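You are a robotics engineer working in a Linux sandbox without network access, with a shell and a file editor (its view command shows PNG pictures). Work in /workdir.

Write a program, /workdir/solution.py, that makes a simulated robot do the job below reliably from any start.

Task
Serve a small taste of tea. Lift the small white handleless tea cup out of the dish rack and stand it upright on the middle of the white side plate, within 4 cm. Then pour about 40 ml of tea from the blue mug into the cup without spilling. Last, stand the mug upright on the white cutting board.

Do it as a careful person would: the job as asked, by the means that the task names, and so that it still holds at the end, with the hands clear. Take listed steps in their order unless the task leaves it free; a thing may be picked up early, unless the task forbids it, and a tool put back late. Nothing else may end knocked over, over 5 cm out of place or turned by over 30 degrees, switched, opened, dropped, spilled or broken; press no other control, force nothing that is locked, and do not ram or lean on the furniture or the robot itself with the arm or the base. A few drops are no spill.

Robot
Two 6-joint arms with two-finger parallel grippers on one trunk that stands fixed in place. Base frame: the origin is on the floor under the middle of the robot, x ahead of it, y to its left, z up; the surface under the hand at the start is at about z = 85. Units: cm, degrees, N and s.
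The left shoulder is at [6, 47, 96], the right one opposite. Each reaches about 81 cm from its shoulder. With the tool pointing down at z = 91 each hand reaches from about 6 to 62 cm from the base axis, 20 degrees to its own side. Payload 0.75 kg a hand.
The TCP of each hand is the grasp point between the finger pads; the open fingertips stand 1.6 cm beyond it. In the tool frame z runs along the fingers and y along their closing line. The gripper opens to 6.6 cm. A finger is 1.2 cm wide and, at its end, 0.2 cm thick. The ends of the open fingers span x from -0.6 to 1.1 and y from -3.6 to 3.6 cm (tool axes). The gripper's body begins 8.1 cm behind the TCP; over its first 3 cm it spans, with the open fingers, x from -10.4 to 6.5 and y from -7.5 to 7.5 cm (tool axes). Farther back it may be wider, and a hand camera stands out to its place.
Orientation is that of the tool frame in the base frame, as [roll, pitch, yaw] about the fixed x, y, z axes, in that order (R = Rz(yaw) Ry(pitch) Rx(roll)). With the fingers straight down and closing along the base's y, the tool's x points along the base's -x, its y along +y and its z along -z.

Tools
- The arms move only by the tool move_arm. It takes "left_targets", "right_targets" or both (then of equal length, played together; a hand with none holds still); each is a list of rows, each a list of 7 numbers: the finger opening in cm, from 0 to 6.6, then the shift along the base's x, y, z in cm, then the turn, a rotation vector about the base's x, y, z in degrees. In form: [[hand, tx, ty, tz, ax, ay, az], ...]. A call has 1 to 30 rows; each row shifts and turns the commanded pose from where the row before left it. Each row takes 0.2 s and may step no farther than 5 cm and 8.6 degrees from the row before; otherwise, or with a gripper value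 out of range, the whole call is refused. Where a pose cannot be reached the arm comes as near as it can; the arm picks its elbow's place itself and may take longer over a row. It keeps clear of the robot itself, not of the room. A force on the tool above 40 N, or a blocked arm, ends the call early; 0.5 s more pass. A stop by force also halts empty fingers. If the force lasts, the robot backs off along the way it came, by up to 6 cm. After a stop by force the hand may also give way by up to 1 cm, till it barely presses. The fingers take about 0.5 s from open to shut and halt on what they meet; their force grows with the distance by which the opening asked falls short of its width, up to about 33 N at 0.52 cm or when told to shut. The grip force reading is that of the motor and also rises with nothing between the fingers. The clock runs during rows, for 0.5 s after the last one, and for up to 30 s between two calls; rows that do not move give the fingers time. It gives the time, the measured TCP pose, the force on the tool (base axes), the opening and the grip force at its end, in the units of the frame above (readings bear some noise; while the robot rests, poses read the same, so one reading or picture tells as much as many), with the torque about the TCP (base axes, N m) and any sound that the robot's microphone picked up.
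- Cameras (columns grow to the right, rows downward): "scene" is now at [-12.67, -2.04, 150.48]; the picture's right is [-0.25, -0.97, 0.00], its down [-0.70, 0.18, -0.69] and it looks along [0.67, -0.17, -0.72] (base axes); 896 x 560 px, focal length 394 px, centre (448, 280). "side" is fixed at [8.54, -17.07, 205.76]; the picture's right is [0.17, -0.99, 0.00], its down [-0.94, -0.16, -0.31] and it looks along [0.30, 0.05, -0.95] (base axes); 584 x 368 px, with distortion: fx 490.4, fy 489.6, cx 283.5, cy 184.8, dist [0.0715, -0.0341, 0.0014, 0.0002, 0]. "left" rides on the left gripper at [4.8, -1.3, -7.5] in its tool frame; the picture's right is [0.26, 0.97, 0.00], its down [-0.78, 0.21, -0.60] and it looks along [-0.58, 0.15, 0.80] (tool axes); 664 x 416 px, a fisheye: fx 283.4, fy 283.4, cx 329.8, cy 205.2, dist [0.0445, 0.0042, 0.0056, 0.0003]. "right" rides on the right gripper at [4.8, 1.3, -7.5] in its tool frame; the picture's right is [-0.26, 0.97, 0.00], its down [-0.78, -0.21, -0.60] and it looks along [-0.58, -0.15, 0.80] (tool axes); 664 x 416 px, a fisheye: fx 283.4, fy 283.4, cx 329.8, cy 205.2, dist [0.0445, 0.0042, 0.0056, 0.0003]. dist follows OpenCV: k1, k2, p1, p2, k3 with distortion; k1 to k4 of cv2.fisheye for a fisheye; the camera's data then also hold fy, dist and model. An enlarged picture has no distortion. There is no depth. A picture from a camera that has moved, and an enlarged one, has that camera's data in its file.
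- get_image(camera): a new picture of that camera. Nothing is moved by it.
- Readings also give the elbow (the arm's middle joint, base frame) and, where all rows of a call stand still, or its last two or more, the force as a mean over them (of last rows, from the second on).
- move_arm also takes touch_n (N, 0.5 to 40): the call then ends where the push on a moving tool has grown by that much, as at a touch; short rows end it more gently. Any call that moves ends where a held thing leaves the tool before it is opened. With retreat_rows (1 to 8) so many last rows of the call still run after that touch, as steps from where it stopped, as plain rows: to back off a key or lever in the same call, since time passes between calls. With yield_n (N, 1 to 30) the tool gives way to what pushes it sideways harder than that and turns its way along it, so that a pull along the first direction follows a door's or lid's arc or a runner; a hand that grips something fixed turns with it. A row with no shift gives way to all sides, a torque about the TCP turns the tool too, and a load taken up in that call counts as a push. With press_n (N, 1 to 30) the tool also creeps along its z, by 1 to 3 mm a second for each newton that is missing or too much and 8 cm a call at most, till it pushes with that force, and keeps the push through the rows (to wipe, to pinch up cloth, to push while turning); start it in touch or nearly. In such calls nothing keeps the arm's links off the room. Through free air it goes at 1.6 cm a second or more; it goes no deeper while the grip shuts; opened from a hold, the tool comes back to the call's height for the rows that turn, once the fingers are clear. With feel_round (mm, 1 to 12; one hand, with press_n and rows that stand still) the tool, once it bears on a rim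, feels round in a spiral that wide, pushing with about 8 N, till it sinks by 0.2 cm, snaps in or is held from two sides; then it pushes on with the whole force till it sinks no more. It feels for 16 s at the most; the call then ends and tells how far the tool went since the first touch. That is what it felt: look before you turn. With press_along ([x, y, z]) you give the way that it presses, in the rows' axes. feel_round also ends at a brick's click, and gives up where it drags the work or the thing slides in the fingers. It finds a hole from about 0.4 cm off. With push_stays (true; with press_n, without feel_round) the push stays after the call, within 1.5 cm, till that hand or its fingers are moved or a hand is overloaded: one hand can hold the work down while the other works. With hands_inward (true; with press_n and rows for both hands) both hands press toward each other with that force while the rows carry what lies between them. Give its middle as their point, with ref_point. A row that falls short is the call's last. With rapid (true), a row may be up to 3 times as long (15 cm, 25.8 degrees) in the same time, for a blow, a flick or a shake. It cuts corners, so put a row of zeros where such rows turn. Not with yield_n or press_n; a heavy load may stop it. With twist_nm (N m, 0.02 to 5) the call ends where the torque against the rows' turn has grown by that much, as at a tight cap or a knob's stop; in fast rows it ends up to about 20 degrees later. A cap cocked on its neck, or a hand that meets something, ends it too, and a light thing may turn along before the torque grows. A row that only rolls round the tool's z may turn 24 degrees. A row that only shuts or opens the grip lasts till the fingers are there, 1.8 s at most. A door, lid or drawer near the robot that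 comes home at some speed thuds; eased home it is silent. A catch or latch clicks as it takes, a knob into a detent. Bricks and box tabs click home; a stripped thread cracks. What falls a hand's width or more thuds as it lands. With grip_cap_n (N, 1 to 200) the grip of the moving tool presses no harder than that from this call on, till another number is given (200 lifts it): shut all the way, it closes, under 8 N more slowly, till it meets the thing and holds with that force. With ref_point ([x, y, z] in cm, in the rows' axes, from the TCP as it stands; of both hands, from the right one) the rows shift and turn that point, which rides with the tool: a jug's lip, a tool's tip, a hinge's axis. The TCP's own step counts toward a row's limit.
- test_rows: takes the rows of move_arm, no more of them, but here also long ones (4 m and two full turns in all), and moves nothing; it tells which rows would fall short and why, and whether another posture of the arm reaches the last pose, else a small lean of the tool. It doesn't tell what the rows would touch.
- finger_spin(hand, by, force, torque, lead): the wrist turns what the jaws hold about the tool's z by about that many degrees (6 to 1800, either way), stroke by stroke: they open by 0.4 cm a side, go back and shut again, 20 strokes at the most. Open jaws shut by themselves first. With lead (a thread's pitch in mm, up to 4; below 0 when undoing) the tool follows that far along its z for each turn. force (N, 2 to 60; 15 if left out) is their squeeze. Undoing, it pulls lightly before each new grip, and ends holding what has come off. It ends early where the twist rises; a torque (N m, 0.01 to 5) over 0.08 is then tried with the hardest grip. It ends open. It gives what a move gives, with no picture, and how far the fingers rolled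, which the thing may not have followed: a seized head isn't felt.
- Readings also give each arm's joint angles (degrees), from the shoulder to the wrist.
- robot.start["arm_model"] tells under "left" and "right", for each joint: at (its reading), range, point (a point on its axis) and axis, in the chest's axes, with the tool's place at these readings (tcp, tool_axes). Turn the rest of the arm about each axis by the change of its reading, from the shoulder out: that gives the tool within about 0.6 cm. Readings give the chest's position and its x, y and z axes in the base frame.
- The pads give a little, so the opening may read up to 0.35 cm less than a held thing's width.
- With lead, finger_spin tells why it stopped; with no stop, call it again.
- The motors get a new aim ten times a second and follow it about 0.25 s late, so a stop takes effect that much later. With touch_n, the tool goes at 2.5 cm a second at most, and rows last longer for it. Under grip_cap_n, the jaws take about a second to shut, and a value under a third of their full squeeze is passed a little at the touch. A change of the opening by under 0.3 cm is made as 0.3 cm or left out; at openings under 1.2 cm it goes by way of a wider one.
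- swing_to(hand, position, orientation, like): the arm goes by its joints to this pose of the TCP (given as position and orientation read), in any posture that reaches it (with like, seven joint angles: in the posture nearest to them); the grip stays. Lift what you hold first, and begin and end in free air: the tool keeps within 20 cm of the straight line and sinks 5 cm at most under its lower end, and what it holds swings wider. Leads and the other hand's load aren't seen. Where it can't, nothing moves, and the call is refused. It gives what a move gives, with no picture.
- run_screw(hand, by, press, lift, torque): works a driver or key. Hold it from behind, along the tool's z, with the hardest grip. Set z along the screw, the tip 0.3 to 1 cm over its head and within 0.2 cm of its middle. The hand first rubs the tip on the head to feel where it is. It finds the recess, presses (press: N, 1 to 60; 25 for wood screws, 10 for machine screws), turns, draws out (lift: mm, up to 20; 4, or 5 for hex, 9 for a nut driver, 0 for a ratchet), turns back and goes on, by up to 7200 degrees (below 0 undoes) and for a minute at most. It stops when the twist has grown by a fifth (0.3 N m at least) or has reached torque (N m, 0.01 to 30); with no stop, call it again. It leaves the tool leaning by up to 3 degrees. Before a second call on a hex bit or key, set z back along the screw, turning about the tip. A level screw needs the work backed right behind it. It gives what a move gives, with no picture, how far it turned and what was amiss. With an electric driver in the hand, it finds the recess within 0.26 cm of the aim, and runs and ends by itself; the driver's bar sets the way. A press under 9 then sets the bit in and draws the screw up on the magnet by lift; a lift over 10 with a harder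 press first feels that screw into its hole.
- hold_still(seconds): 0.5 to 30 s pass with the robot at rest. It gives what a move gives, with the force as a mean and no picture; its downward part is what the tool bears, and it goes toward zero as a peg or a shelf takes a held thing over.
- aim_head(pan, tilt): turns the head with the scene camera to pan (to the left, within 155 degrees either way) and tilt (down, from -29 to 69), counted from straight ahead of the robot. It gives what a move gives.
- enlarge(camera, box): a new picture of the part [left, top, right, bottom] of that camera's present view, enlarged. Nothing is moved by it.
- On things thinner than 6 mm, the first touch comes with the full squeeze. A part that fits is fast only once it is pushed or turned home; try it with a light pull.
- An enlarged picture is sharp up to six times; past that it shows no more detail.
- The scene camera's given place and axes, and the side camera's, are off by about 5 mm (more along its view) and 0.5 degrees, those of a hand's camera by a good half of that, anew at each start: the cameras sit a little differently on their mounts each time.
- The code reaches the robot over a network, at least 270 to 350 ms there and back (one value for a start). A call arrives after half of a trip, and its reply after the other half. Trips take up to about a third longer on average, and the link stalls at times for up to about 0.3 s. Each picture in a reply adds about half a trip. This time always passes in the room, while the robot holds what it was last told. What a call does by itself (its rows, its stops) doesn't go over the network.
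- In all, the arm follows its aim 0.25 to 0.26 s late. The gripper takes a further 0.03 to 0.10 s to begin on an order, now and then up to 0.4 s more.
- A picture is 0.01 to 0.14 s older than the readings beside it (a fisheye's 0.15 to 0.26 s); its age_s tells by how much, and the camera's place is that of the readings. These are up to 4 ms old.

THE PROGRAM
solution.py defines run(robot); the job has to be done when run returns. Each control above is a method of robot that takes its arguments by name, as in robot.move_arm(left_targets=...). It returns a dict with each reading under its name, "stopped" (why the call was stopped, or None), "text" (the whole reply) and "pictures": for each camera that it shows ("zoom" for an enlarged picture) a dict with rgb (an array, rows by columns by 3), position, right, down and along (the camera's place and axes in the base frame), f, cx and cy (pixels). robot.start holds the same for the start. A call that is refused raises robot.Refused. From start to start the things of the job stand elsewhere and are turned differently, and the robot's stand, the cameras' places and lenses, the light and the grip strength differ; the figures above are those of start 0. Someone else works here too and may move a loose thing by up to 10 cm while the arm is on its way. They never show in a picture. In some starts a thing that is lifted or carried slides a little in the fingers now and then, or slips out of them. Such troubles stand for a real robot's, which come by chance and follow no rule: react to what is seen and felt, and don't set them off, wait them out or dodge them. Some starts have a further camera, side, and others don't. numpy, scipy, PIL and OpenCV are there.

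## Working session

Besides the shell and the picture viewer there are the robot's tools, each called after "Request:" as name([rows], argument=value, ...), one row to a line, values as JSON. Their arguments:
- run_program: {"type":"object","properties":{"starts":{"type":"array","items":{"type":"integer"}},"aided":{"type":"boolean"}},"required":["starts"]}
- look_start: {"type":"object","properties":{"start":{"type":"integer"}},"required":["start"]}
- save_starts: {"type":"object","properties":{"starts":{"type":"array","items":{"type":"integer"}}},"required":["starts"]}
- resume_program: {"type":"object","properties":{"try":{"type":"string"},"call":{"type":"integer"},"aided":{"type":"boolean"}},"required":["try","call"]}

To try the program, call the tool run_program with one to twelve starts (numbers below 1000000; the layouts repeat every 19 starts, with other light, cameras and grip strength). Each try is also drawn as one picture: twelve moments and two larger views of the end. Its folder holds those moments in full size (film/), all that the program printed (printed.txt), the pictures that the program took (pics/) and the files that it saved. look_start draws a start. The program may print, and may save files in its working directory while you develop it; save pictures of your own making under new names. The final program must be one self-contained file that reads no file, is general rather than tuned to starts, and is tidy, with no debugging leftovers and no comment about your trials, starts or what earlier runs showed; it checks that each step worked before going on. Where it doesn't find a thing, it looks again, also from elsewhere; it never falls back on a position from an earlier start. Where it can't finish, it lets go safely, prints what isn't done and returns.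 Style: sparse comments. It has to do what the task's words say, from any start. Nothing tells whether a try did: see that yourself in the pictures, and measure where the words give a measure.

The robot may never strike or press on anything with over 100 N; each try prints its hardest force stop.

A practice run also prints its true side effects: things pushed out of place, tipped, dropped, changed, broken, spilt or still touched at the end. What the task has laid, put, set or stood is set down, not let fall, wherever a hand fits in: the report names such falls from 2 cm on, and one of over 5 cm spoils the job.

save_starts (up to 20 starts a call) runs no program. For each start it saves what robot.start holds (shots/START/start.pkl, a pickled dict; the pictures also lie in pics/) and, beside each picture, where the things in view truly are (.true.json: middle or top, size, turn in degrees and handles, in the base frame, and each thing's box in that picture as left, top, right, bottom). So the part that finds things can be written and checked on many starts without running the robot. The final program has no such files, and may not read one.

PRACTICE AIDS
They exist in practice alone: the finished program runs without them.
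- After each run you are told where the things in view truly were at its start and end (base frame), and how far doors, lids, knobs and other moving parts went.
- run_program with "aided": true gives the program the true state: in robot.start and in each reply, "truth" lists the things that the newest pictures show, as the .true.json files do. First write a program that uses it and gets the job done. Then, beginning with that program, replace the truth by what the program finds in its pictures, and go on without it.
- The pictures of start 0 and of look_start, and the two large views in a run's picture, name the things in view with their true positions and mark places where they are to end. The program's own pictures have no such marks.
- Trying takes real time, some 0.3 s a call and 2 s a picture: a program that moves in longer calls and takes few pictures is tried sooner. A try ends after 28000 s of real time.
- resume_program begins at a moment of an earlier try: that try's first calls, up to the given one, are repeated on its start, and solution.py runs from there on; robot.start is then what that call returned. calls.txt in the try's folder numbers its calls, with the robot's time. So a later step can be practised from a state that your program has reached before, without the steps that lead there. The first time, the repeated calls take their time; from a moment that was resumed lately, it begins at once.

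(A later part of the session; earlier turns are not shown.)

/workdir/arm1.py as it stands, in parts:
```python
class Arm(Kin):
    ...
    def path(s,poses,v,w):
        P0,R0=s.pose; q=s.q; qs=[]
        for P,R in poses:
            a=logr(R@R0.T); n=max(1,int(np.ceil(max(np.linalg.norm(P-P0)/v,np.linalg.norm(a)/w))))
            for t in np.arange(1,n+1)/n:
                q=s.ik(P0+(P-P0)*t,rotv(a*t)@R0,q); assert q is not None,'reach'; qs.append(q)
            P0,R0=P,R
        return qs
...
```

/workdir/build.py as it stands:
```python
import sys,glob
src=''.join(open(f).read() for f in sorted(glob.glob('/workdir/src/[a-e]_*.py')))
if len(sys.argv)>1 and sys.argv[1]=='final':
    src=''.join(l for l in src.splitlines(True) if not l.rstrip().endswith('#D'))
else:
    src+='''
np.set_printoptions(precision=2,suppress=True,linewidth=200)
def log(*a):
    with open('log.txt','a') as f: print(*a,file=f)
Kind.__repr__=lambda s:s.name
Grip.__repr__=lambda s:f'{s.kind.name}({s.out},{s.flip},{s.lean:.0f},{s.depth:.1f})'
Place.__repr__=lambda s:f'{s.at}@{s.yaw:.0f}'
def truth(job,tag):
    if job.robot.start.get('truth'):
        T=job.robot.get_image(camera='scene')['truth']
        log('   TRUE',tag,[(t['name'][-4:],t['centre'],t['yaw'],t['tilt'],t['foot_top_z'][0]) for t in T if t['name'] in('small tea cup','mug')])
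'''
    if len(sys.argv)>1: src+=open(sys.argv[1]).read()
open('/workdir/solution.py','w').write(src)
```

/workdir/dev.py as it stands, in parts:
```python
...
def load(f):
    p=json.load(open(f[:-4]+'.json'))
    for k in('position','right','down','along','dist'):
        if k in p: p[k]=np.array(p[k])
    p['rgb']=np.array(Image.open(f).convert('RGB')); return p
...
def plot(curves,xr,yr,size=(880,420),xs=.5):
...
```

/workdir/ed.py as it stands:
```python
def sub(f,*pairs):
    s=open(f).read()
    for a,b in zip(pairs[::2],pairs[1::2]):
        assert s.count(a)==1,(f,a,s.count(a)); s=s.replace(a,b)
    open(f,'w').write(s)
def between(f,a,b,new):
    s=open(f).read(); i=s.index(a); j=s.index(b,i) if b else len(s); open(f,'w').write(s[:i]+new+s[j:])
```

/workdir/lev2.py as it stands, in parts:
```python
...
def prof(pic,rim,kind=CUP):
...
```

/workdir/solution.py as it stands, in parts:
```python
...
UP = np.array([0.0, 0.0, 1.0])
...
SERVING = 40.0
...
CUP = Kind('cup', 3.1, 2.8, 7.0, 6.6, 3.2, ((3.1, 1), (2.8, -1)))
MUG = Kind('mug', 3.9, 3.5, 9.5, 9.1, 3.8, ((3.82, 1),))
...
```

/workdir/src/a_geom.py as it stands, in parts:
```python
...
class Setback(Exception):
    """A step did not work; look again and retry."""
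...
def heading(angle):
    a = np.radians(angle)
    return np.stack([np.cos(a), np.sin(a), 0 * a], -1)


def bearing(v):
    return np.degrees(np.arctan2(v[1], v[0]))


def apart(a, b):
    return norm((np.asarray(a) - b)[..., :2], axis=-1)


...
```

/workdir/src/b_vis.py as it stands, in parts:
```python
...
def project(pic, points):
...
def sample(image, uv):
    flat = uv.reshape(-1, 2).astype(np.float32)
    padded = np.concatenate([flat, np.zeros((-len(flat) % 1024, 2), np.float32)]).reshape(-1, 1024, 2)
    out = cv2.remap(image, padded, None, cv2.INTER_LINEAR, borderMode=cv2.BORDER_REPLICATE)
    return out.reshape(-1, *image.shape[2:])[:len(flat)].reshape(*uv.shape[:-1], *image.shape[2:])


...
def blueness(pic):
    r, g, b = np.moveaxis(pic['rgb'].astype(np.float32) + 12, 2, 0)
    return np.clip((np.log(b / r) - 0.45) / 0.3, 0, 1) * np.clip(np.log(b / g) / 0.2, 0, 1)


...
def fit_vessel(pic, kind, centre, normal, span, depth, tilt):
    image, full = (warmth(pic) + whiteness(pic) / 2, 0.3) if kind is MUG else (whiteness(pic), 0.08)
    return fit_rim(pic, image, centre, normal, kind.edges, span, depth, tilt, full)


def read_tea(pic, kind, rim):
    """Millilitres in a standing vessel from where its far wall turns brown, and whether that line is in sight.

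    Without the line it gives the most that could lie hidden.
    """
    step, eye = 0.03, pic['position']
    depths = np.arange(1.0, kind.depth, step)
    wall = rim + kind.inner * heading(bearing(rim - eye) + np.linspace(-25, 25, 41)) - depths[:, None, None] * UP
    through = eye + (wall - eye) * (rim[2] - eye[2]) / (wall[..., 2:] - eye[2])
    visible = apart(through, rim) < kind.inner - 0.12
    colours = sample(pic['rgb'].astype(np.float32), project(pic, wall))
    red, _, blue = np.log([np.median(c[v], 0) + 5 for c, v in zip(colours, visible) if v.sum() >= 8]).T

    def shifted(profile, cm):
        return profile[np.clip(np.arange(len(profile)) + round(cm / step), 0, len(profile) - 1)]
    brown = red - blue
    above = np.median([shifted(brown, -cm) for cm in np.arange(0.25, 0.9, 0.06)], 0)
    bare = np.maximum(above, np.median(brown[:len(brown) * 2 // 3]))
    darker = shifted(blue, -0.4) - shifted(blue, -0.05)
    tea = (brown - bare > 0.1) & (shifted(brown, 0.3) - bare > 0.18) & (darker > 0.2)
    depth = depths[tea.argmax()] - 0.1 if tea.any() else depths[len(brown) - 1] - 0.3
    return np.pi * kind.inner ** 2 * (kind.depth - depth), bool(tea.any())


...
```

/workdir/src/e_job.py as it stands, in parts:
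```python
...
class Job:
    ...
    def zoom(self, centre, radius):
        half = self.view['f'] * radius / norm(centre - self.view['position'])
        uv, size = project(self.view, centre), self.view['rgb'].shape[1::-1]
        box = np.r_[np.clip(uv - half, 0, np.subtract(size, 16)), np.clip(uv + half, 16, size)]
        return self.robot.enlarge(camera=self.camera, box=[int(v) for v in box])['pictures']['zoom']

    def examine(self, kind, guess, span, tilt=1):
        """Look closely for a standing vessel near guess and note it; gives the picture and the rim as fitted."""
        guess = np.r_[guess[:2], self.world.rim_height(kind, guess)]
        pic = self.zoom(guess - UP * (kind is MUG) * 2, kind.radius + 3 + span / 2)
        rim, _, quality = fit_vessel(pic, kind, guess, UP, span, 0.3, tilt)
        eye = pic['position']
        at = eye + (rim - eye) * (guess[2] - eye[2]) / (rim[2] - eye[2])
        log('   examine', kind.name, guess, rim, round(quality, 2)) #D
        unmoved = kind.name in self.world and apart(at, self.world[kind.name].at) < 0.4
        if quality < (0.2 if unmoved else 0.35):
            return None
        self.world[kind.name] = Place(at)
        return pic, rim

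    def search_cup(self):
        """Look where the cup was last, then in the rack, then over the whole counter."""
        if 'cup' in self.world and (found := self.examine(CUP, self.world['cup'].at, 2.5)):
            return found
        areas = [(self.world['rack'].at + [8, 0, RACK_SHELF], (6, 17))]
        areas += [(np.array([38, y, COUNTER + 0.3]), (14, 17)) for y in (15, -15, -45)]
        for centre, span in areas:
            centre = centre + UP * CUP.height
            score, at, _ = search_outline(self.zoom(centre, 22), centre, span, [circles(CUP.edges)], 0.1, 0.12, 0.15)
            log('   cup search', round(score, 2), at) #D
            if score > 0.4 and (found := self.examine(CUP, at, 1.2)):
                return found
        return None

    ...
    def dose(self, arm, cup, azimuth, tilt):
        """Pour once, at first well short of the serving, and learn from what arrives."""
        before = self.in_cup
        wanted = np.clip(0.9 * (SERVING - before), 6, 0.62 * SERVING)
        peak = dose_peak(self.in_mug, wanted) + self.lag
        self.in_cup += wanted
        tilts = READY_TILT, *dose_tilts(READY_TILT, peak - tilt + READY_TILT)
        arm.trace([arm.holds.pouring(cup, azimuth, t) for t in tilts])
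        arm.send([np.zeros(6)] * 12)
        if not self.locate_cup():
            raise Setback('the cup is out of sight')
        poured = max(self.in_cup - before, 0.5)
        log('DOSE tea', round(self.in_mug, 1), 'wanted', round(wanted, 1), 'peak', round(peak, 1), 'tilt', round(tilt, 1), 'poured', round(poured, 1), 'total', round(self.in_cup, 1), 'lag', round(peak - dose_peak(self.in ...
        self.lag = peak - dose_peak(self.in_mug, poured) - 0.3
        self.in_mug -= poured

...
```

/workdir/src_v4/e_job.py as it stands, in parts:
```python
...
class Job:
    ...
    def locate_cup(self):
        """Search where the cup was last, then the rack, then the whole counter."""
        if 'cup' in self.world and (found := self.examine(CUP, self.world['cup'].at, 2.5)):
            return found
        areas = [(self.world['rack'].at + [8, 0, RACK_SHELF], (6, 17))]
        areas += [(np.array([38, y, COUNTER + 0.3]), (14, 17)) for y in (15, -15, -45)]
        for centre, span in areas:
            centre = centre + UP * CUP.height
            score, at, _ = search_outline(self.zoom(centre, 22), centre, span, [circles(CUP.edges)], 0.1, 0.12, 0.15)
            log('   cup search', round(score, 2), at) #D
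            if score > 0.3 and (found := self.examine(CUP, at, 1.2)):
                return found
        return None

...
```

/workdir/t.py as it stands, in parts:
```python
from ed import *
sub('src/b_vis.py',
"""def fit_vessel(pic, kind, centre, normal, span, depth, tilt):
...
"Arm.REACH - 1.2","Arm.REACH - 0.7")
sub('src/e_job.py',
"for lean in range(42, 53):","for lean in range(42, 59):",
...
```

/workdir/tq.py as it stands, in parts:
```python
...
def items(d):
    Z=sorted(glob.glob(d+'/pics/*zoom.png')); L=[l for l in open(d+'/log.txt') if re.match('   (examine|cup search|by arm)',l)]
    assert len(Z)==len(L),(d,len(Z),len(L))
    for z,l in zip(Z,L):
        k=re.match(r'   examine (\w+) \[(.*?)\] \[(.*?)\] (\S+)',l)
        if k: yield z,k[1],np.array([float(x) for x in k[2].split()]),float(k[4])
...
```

View /tmp/m.png

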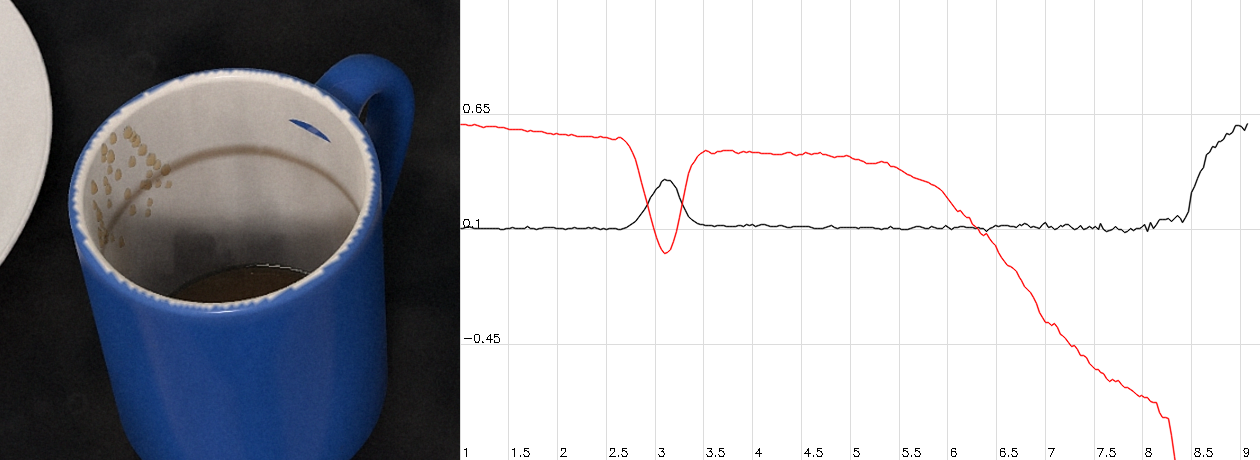

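```bash
cd /workdir && cp solution.py /tmp/old_sol.py && python3 - <<'E'
from ed import *
sub('src/b_vis.py',
"""    tea = (brown - bare > 0.1) & (shifted(brown, 0.3) - bare > 0.18) & (darker > 0.2)
""",
"""    below = np.minimum(shifted(brown, 0.3), shifted(brown, 0.6))  # a stain ring ends sooner
    tea = (brown - bare > 0.1) & (below - bare > 0.18) & (darker > 0.2)
""")
sub('src/e_job.py',
"fit_vessel(pic, kind, guess, UP, span, 0.3, tilt)","fit_vessel(pic, kind, guess, UP, span, 1 if kind is MUG else 0.3, tilt)",
"if score > 0.4 and (found := self.examine(CUP, at, 1.2)):","if score > 0.3 and (found := self.examine(CUP, at, 1.2)):",
"np.clip(0.9 * (SERVING - before), 6, 0.62 * SERVING)","np.clip(0.78 * (SERVING - before), 6, 0.6 * SERVING)")
E
python3 build.py; cat > tq3.py <<'E'
import sys; sys.path.insert(0,'/tmp'); import old_sol
import tq; from tq import *
def two(a):
    z,name,g,q0=a; p=load(z); kind=MUG if name=='mug' else CUP
    rim,_,q=fit_vessel(p,kind,g,UP,1.5 if kind is MUG else 2.5,1 if kind is MUG else .3,1)
    return z,name,q0,q,old_sol.read_tea(p,kind,rim),read_tea(p,kind,rim)
if __name__=='__main__':
    A=[a for d in glob.glob('runs/03[0-8]*') if glob.glob(d+'/log.txt') and 'start181' not in d and '034' not in d for a in items(d) if a[2][2]<96]
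    R=Pool(8).map(two,A); print(len(R))
    for z,n,q0,q,a,b in R:
        if abs(a[0]-b[0])>1 or a[1]!=b[1] or (q0<.35 and q>.35 and '1012' not in z): print(z,n,q0,round(q,2),round(a[0],1),a[1],round(b[0],1),b[1])
E
OMP_NUM_THREADS=1 python3 tq3.py 2>&1 | tail -20; grep -h "cup search" runs/03*/log.txt | awk '{print $3}' | sort -n | uniq -c | awk '{printf "%s×%s ",$2,$1}'
```

```text
runs/033_start107/pics/181_zoom.png cup 0.52 0.52 34.0 True 10.8 False
runs/035_start166/pics/195_zoom.png cup 0.5 0.5 28.1 True 9.4 False
runs/035_start166/pics/198_zoom.png cup 0.45 0.45 23.6 True 10.1 False
runs/035_start166/pics/204_zoom.png cup 0.53 0.53 36.2 True 9.4 False
runs/038_start1017/pics/137_zoom.png cup 0.43 0.43 28.8 True 7.9 False
runs/033_start175/pics/173_zoom.png cup 0.43 0.43 34.7 True 19.7 False
runs/033_start175/pics/179_zoom.png cup 0.28 0.28 35.5 True 19.0 False
runs/033_start175/pics/182_zoom.png cup 0.42 0.42 36.2 True 19.7 False
runs/033_start166/pics/193_zoom.png cup 0.45 0.46 22.2 True 9.4 False
runs/032_start107/pics/115_zoom.png mug 0.88 0.93 61.6 True 54.3 False
runs/038_start1014/pics/189_zoom.png cup 0.53 0.53 29.6 True 13.1 False
runs/035_start184/pics/247_zoom.png mug 0.79 0.93 241.7 True 26.9 True
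runs/038_start1018/pics/161_zoom.png cup 0.52 0.52 34.7 True 24.1 False
runs/038_start1018/pics/164_zoom.png cup 0.51 0.51 34.7 True 24.1 False
runs/038_start1018/pics/170_zoom.png cup 0.43 0.43 39.9 True 24.1 False
runs/037_start1000/pics/136_zoom.png cup 0.31 0.4 28.1 True 28.1 True
runs/032_start166/pics/169_zoom.png cup 0.47 0.46 20.0 True 10.1 False
runs/032_start166/pics/172_zoom.png cup 0.49 0.46 19.2 True 10.1 False
runs/035_start185/pics/262_zoom.png cup 0.48 0.47 22.2 True 16.7 False
runs/035_start185/pics/267_zoom.png cup 0.49 0.5 44.3 True 42.1 True
0.24×3 0.28×3 0.41×1 0.52×1 0.65×1 0.66×3 0.69×1 0.7×3 0.72×5 0.73×1 0.74×3 0.75×6 0.76×5 0.78×8 0.79×3 0.8×1 0.81×2 0.82×2 0.83×3 0.84×3 0.85×1 0.9×1 
```

```bash
cd /workdir && python3 - <<'E'
from ed import *
sub('src/b_vis.py',
"""    below = np.minimum(shifted(brown, 0.3), shifted(brown, 0.6))  # a stain ring ends sooner
    tea = (brown - bare > 0.1) & (below - bare > 0.18) & (darker > 0.2)
""",
"""    tea = (brown - bare > 0.1) & (shifted(brown, 0.3) - bare > 0.18) & (darker > 0.2)
    tea &= depths[:len(tea)] > kind.depth - 5  # the mug has a stain ring higher up
""")
E
python3 build.py; OMP_NUM_THREADS=1 python3 tq3.py 2>&1 | tail -20; cat > tq4.py <<'E'
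import tq; from tq import *
def two(a):
    z,name,g,q0=a; pic=load(z); kind=CUP
    rim,_,q=fit_vessel(pic,kind,g,UP,2.5,.3,1)
    t,s=read_tea(pic,kind,rim)
    step, eye = 0.03, pic['position']
    depths = np.arange(1.0, kind.depth, step)
    wall = rim + kind.inner * heading(bearing(rim - eye) + np.linspace(-25, 25, 41)) - depths[:, None, None] * UP
    through = eye + (wall - eye) * (rim[2] - eye[2]) / (wall[..., 2:] - eye[2])
    visible = apart(through, rim) < kind.inner - 0.12
    colours = sample(pic['rgb'].astype(np.float32), project(pic, wall))
    red, _, blue = np.log([np.median(c[v], 0) + 5 for c, v in zip(colours, visible) if v.sum() >= 8]).T
    return z,t,s,depths[:len(red)],red-blue,blue
if __name__=='__main__':
    names=['runs/033_start107/pics/181','runs/035_start166/pics/195','runs/038_start1017/pics/137','runs/033_start175/pics/173','runs/038_start1014/pics/189','runs/038_start1018/pics/161']
    A=[a for n in names for a in items(n.split('/pics')[0]) if a[0].startswith(n)]
    R=Pool(6).map(two,A)
    im=plot([(r[3],r[4]) for r in R],(4,6.6),(-.2,.8),size=(720,420),xs=.2)
    T=[]
    for a in A:
        p=load(a[0]); c=project(p,a[2]).astype(int); T.append(cv2.resize(np.clip(p['rgb'][c[1]-130:c[1]+130,c[0]-130:c[0]+130]*1.5,0,255).astype(np.uint8),(210,210)))
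    Image.fromarray(np.hstack([np.vstack([np.hstack(T[:3]),np.hstack(T[3:])]),im])).save('/tmp/m.png')
E
OMP_NUM_THREADS=1 python3 tq4.py
```

```text
840
runs/035_start184/pics/247_zoom.png mug 0.79 0.93 241.7 True 26.9 True
runs/037_start1000/pics/136_zoom.png cup 0.31 0.4 28.1 True 28.1 True
```

View /tmp/m.png

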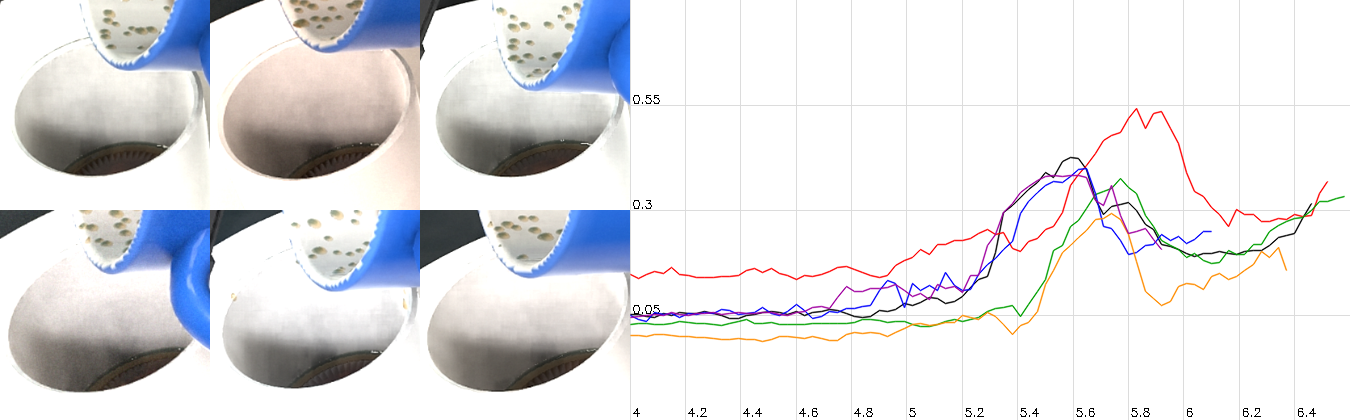

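```bash
cd /workdir && cat > tq5.py <<'E'
import tq,pickle; from tq import *
def items2(d):
    Z=sorted(glob.glob(d+'/pics/*zoom.png')); L=[l for l in open(d+'/log.txt') if re.match('   (examine|cup search|by arm|cup holds)|DOSE',l)]
    i=0; dosed=False; out=[]
    for j,l in enumerate(L):
        if not re.match('   (examine|cup search|by arm)',l): continue
        z=Z[i]; i+=1
        if j+1<len(L) and 'cup holds' in L[j+1]: dosed=True
        k=re.match(r'   examine cup \[(.*?)\] \[(.*?)\] (\S+)',l)
        if k:
            g=np.array([float(x) for x in k[1].split()]); r=np.array([float(x) for x in k[2].split()])
            if abs(g[2]-92.6)<.01: out.append((z,r,dosed))
    return out if i==len(Z) else []
def two(a):
    z,rim,dosed=a; pic=load(z); kind=CUP
    step, eye = 0.03, pic['position']
    depths = np.arange(1.0, kind.depth, step)
    wall = rim + kind.inner * heading(bearing(rim - eye) + np.linspace(-25, 25, 41)) - depths[:, None, None] * UP
    through = eye + (wall - eye) * (rim[2] - eye[2]) / (wall[..., 2:] - eye[2])
    visible = apart(through, rim) < kind.inner - 0.12
    colours = sample(pic['rgb'].astype(np.float32), project(pic, wall))
    red, _, blue = np.log([np.median(c[v], 0) + 5 for c, v in zip(colours, visible) if v.sum() >= 8]).T
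    return z,dosed,depths[:len(red)],red,blue
if __name__=='__main__':
    A=[a for d in glob.glob('runs/02[89]*')+glob.glob('runs/03[0-8]*') if glob.glob(d+'/log.txt') for a in items2(d)]
    pickle.dump(Pool(8).map(two,A),open('/tmp/prof.pkl','wb')); print(len(A))
E
OMP_NUM_THREADS=1 python3 tq5.py; cat > tq6.py <<'E'
import pickle,numpy as np
R=pickle.load(open('/tmp/prof.pkl','rb')); step=.03
def sh(p,cm): return p[np.clip(np.arange(len(p))+round(cm/step),0,len(p)-1)]
rows=[]
for z,dosed,d,red,blue in R:
    brown=red-blue; above=np.median([sh(brown,-cm) for cm in np.arange(.25,.9,.06)],0)
    bare=np.maximum(above,np.median(brown[:len(brown)*2//3])); darker=sh(blue,-.4)-sh(blue,-.05)
    m=np.min([(brown-bare)/.1,(sh(brown,.3)-bare)/.18,darker/.2],0)*(d>1.6)
    rows.append((m.max(),dosed,z[5:-9],round(24.63*(6.6-d[m.argmax()]+.1)),round(24.63*(6.6-d[-1]+.3))))
E=sorted([r for r in rows if not r[1]],reverse=True); F=sorted([r for r in rows if r[1]])
print(len(E),len(F)); print('empty',[(round(float(r[0]),2),r[2]) for r in E[:8]])
for r in F[:32]: print(round(r[0],2),*r[2:])
E
python3 tq6.py
```

```text
741
361 380
empty [(3.29, '038_start1012/pics/155'), (0.81, '029_start161/pics/218'), (0.69, '029_start161/pics/222'), (0.66, '038_start1020/pics/180'), (0.62, '032_start161/pics/120'), (0.61, '035_start184/pics/197'), (0.58, '035_start184/pics/202'), (0.57, '033_start161/pics/147')]
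0.42 028_start131/pics/179 43 26
0.44 038_start1012/pics/168 36 13
0.47 038_start1012/pics/166 8 13
0.52 028_start132/pics/131 19 15
0.58 028_start131/pics/175 21 26
0.66 028_start132/pics/135 18 15
0.77 037_start1001/pics/184 24 16
0.84 037_start1001/pics/187 25 16
0.84 038_start1020/pics/188 28 24
0.87 038_start1014/pics/192 29 13
0.88 038_start1020/pics/186 28 24
0.89 038_start1019/pics/206 27 17
0.96 035_start185/pics/259 22 17
1.0 038_start1019/pics/203 27 17
1.04 038_start1014/pics/189 30 13
1.09 028_start131/pics/185 35 26
1.16 035_start185/pics/262 22 17
1.21 029_start157/pics/158 15 12
1.22 038_start1014/pics/198 35 13
1.26 028_start131/pics/188 33 26
1.28 033_start175/pics/179 35 19
1.32 035_start176/pics/173 15 8
1.35 035_start185/pics/267 44 17
1.35 033_start175/pics/182 36 20
1.35 029_start157/pics/161 16 12
1.36 035_start184/pics/208 27 24
1.36 037_start1009/pics/217 23 16
1.39 029_start160/pics/158 16 15
1.41 033_start175/pics/173 33 20
1.42 033_start175/pics/170 33 19
1.43 035_start186/pics/211 18 17
1.43 035_start182/pics/167 28 24
```

```bash
cd /workdir && cat > tq7.py <<'E'
import pickle,re,numpy as np; from dev import *; from solution import *; import tq5
R={r[0][5:-9]:r for r in pickle.load(open('/tmp/prof.pkl','rb'))}
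W=['028_start131/pics/175','028_start132/pics/131','037_start1001/pics/184','038_start1020/pics/186','038_start1014/pics/192','038_start1019/pics/203','038_start1012/pics/166','035_start185/pics/259']
E=['038_start1012/pics/155','029_start161/pics/218','038_start1020/pics/180','035_start184/pics/197']
T=[]
for n in W+E:
    z,rim,_=[a for a in tq5.items2('runs/'+n.split('/')[0]) if n in a[0]][0]
    p=load(z); c=project(p,rim).astype(int); im=(255*(p['rgb'][c[1]-70:c[1]+110,c[0]-110:c[0]+110]/255)**.6).astype(np.uint8)
    im=cv2.resize(im,(250,205)); cv2.putText(im,n.split('start')[1],(2,14),0,.45,(255,0,0)); T.append(im)
P=[plot([(R[n][2],R[n][3]-R[n][4]-np.median((R[n][3]-R[n][4])[:100])) for n in W],(4.4,6.6),(-.2,.4),size=(500,330),xs=.2),
   plot([(R[n][2],R[n][4]) for n in W],(4.4,6.6),(2.5,5.5),size=(500,330),xs=.2),
   plot([(R[n][2],R[n][4]) for n in E]+[(R[n][2],3+3*(R[n][3]-R[n][4])) for n in E],(4.4,6.6),(2.5,5.5),size=(500,330),xs=.2)]
Image.fromarray(np.vstack([np.hstack(T[:6]),np.hstack(T[6:]),np.hstack(P)])).save('/tmp/m.png')
E
python3 tq7.py
```

```text
(no output)
```

View /tmp/m.png

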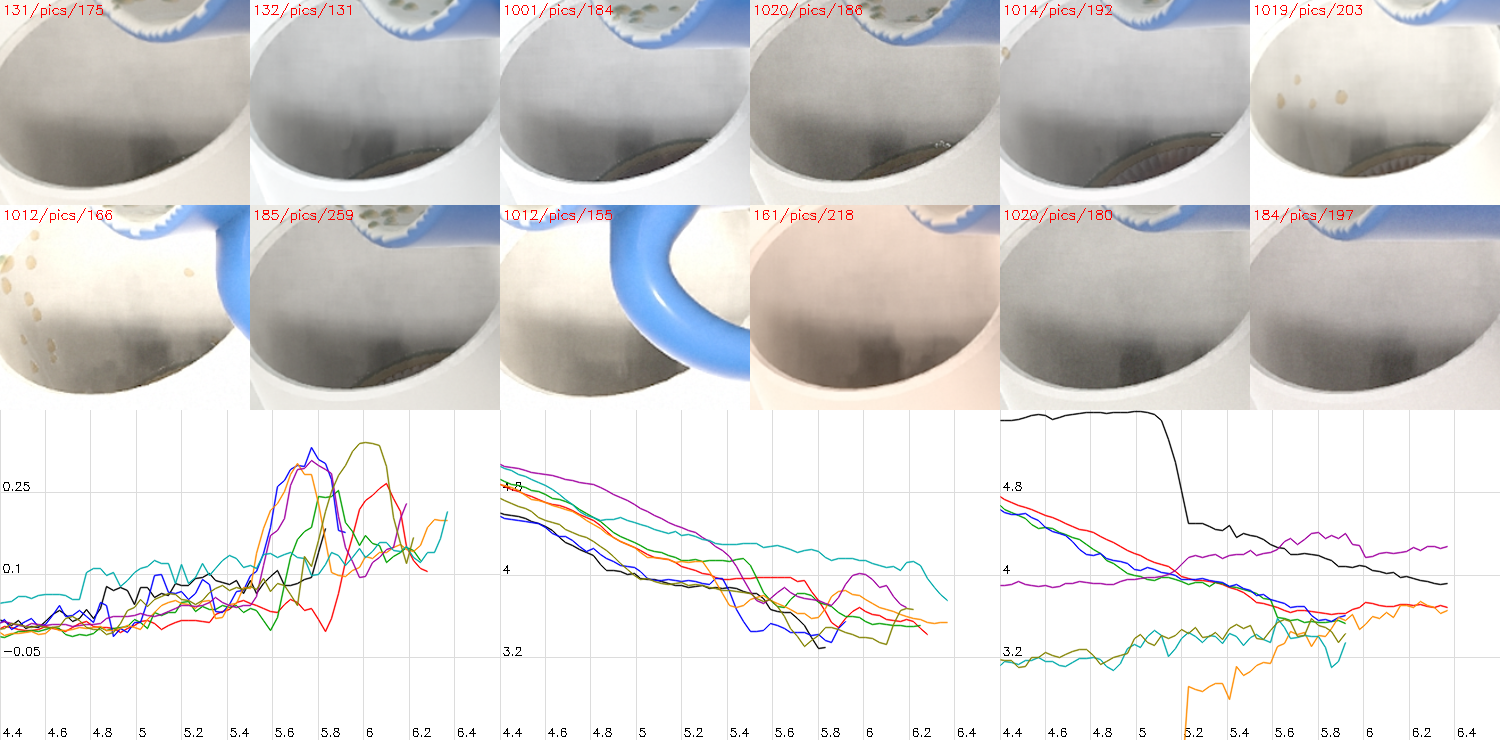

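```bash
cd /workdir && python3 - <<'E'
from ed import *
sub('tq5.py',"""    colours = sample(pic['rgb'].astype(np.float32), project(pic, wall))
    red, _, blue = np.log([np.median(c[v], 0) + 5 for c, v in zip(colours, visible) if v.sum() >= 8]).T
""","""    uv=project(pic, wall); visible &= sample(blueness(pic), uv) < 0.05
    colours = sample(pic['rgb'].astype(np.float32), uv)
    rows = np.flatnonzero(visible.sum(1) >= 8)
    medians = np.log([np.median(colours[i, visible[i]], 0) + 5 for i in rows])
    red, _, blue = (np.interp(np.arange(rows[-1] + 1), rows, channel) for channel in medians.T)
""")
E
OMP_NUM_THREADS=1 python3 tq5.py; cat > tq6.py <<'E'
import pickle,numpy as np
R=pickle.load(open('/tmp/prof.pkl','rb')); step=.03
def sh(p,cm): return p[np.clip(np.arange(len(p))+round(cm/step),0,len(p)-1)]
def feats(d,red,blue):
    brown=red-blue; above=np.median([sh(brown,-cm) for cm in np.arange(.25,.9,.06)],0)
    bare=np.maximum(above,np.median(brown[:len(brown)*2//3])); darker=sh(blue,-.4)-sh(blue,-.05)
    band=np.mean([sh(brown,cm) for cm in np.arange(.09,.25,.03)],0)
    return brown-bare,sh(brown,.3)-bare,band-bare,darker, sh(blue,-.3)-np.mean([sh(blue,cm) for cm in (0,.03,.06,.09)],0)
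for name,f in (('old',lambda a,b,c,k,k2:[a/.1,b/.18,k/.2]),('band',lambda a,b,c,k,k2:[a/.1,c/.15,k/.2]),('band2',lambda a,b,c,k,k2:[a/.1,np.maximum(b,c)/.15,k/.15]),('band3',lambda a,b,c,k,k2:[a/.1,np.maximum(b,c)/.15,k2/.15])):
    rows=[]
    for z,dosed,d,red,blue in R:
        F=feats(d,red,blue); m=np.min(f(*F),0)*(d>1.6); m0=np.min([F[0]/.1,F[1]/.18,F[3]/.2],0)*(d>1.6)
        v=lambda m:round(24.63*(6.6-d[(m>1).argmax()]+.1),1) if m.max()>1 else np.nan
        rows.append((round(float(m.max()),2),dosed,z[14:-9].replace('/pics',''),v(m),v(m0)))
    E=sorted([r for r in rows if not r[1]],reverse=True); F=sorted([r for r in rows if r[1]])
    print(name,'empty',[(r[0],r[2]) for r in E[:5]]); print('   full',[(r[0],r[2]) for r in F[:14]])
    D=np.array([r[3]-r[4] for r in F]); print('   diff',np.nanpercentile(D,[0,2,50,98,100]).round(1))
E
python3 tq6.py
```

```text
741
old empty [(0.81, '161/218'), (0.69, '161/222'), (0.66, '1020/180'), (0.62, '161/120'), (0.61, '184/197')]
   full [(0.42, '131/179'), (0.44, '1012/168'), (0.47, '1012/166'), (0.52, '132/131'), (0.58, '131/175'), (0.66, '132/135'), (0.77, '1001/184'), (0.84, '1001/187'), (0.84, '1020/188'), (0.87, '1014/192'), (0.88, '1020/186'), (0.89, '1019/206'), (0.96, '185/259'), (1.0, '1019/203')]
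   diff [0. 0. 0. 0. 0.]
band empty [(0.81, '161/218'), (0.77, '161/151'), (0.7, '161/222'), (0.57, '161/147'), (0.57, '133/118')]
   full [(0.39, '1012/168'), (0.46, '131/179'), (0.56, '1012/166'), (0.69, '131/175'), (1.21, '157/158'), (1.29, '1001/184'), (1.3, '1001/187'), (1.3, '132/131'), (1.3, '132/135'), (1.32, '176/173'), (1.35, '157/161'), (1.39, '160/158'), (1.54, '186/211'), (1.56, '160/155')]
   diff [-5.9  0.   0.   0.   0. ]
band2 empty [(0.88, '161/151'), (0.87, '161/218'), (0.8, '161/222'), (0.72, '1020/180'), (0.71, '161/120')]
   full [(0.5, '131/179'), (0.53, '1012/168'), (0.56, '1012/166'), (0.69, '131/175'), (1.29, '1001/184'), (1.3, '1001/187'), (1.3, '132/131'), (1.3, '132/135'), (1.61, '1019/206'), (1.62, '157/158'), (1.65, '1014/189'), (1.65, '131/185'), (1.67, '1020/188'), (1.68, '1019/203')]
   diff [0.  0.  0.  0.7 5.9]
band3 empty [(0.88, '161/151'), (0.87, '161/218'), (0.8, '161/222'), (0.71, '161/120'), (0.69, '184/197')]
   full [(0.5, '131/179'), (0.53, '1012/168'), (0.56, '1012/166'), (0.69, '131/175'), (1.16, '155/136'), (1.29, '1001/184'), (1.3, '1001/187'), (1.3, '132/131'), (1.3, '132/135'), (1.49, '157/161'), (1.56, '155/132'), (1.6, '174/144'), (1.61, '1019/206'), (1.62, '174/147')]
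   diff [0.  0.  0.  0.8 1.5]
```

```bash
cd /workdir && python3 - <<'E'
from ed import *
between('src/b_vis.py',"    visible = apart(through, rim) < kind.inner - 0.12\n","    depth = depths[tea.argmax()]",
'''    uv = project(pic, wall)
    visible = (apart(through, rim) < kind.inner - 0.12) & (sample(blueness(pic), uv) < 0.05)
    colours, rows = sample(pic['rgb'].astype(np.float32), uv), np.flatnonzero(visible.sum(1) >= 8)
    if not len(rows):
        raise Setback(f'no view into the {kind.name}')
    medians = np.log([np.median(colours[i, visible[i]], 0) + 5 for i in rows])
    red, _, blue = (np.interp(np.arange(rows[-1] + 1), rows, channel) for channel in medians.T)

    def shifted(profile, cm):
        return profile[np.clip(np.arange(len(profile)) + round(cm / step), 0, len(profile) - 1)]
    brown = red - blue
    above = np.median([shifted(brown, -cm) for cm in np.arange(0.25, 0.9, 0.06)], 0)
    below = np.mean([shifted(brown, cm) for cm in np.arange(0.09, 0.25, step)], 0)
    bare = np.maximum(above, np.median(brown[:len(brown) * 2 // 3]))
    darker = shifted(blue, -0.4) - shifted(blue, -0.05)
    tea = (brown - bare > 0.1) & (below - bare > 0.15) & (darker > 0.19)
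    tea &= depths[:len(tea)] > kind.depth - 5  # the mug has a stain ring higher up
''')
E
python3 build.py; OMP_NUM_THREADS=1 python3 tq3.py 2>&1 | tail -30
```

```text
840
runs/037_start1006/pics/006_zoom.png mug 0.93 0.93 70.4 False 75.4 True
runs/037_start1006/pics/124_zoom.png mug 0.92 0.95 70.4 False 74.3 True
runs/037_start1001/pics/184_zoom.png cup 0.46 0.48 16.0 False 24.4 True
runs/037_start1001/pics/187_zoom.png cup 0.45 0.49 16.0 False 25.1 True
runs/038_start1019/pics/203_zoom.png cup 0.41 0.52 17.5 False 27.3 True
runs/038_start1019/pics/206_zoom.png cup 0.38 0.48 17.5 False 26.6 True
runs/035_start186/pics/066_zoom.png mug 0.93 0.91 68.1 False 61.6 True
runs/035_start186/pics/075_zoom.png mug 0.93 0.93 68.1 False 61.6 True
runs/035_start186/pics/127_zoom.png mug 0.93 0.92 68.1 False 61.6 True
runs/035_start186/pics/219_zoom.png cup 0.46 0.46 43.6 True 39.2 True
runs/035_start186/pics/308_zoom.png cup 0.78 0.78 43.6 True 39.2 True
runs/038_start1012/pics/006_zoom.png mug 0.32 0.79 90.4 True 97.4 True
runs/038_start1012/pics/007_zoom.png mug 0.41 0.81 95.1 True 97.4 True
runs/038_start1012/pics/083_zoom.png mug 0.46 0.8 95.1 True 97.4 True
runs/038_start1012/pics/127_zoom.png mug 0.32 0.82 97.4 True 98.5 True
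runs/038_start1012/pics/155_zoom.png cup 0.33 0.42 36.2 True 13.1 False
runs/038_start1020/pics/186_zoom.png cup 0.49 0.49 24.1 False 27.3 True
runs/038_start1020/pics/188_zoom.png cup 0.53 0.52 24.1 False 27.3 True
runs/038_start1014/pics/192_zoom.png cup 0.53 0.53 13.1 False 28.8 True
runs/037_start1002/pics/364_zoom.png mug 0.96 0.96 31.6 True 32.7 True
runs/038_start1013/pics/056_zoom.png mug 0.88 0.93 72.7 False 67.3 True
runs/035_start184/pics/247_zoom.png mug 0.79 0.93 241.7 True 26.9 True
runs/033_start161/pics/157_zoom.png cup 0.43 0.43 35.5 True 32.5 True
runs/037_start1000/pics/136_zoom.png cup 0.31 0.4 28.1 True 28.1 True
runs/035_start185/pics/259_zoom.png cup 0.48 0.48 16.7 False 21.4 True
```

```bash
cd /workdir && grep "   mug .*True\|DOSE" runs/035_start186/log.txt | cut -c1-100
```

```text
   mug [30.15  0.08 94.5 ]@-176 tea 59.3 True
DOSE tea 59.3 wanted 24.8 peak 80.6 tilt 60.4 poured 22.2 total 22.2 lag 0.6
DOSE tea 37.1 wanted 16.0 peak 83.6 tilt 61.1 poured 21.4 total 43.6 lag -1.2
   mug [29.28  4.35 94.5 ]@-40 tea 22.3 True
```

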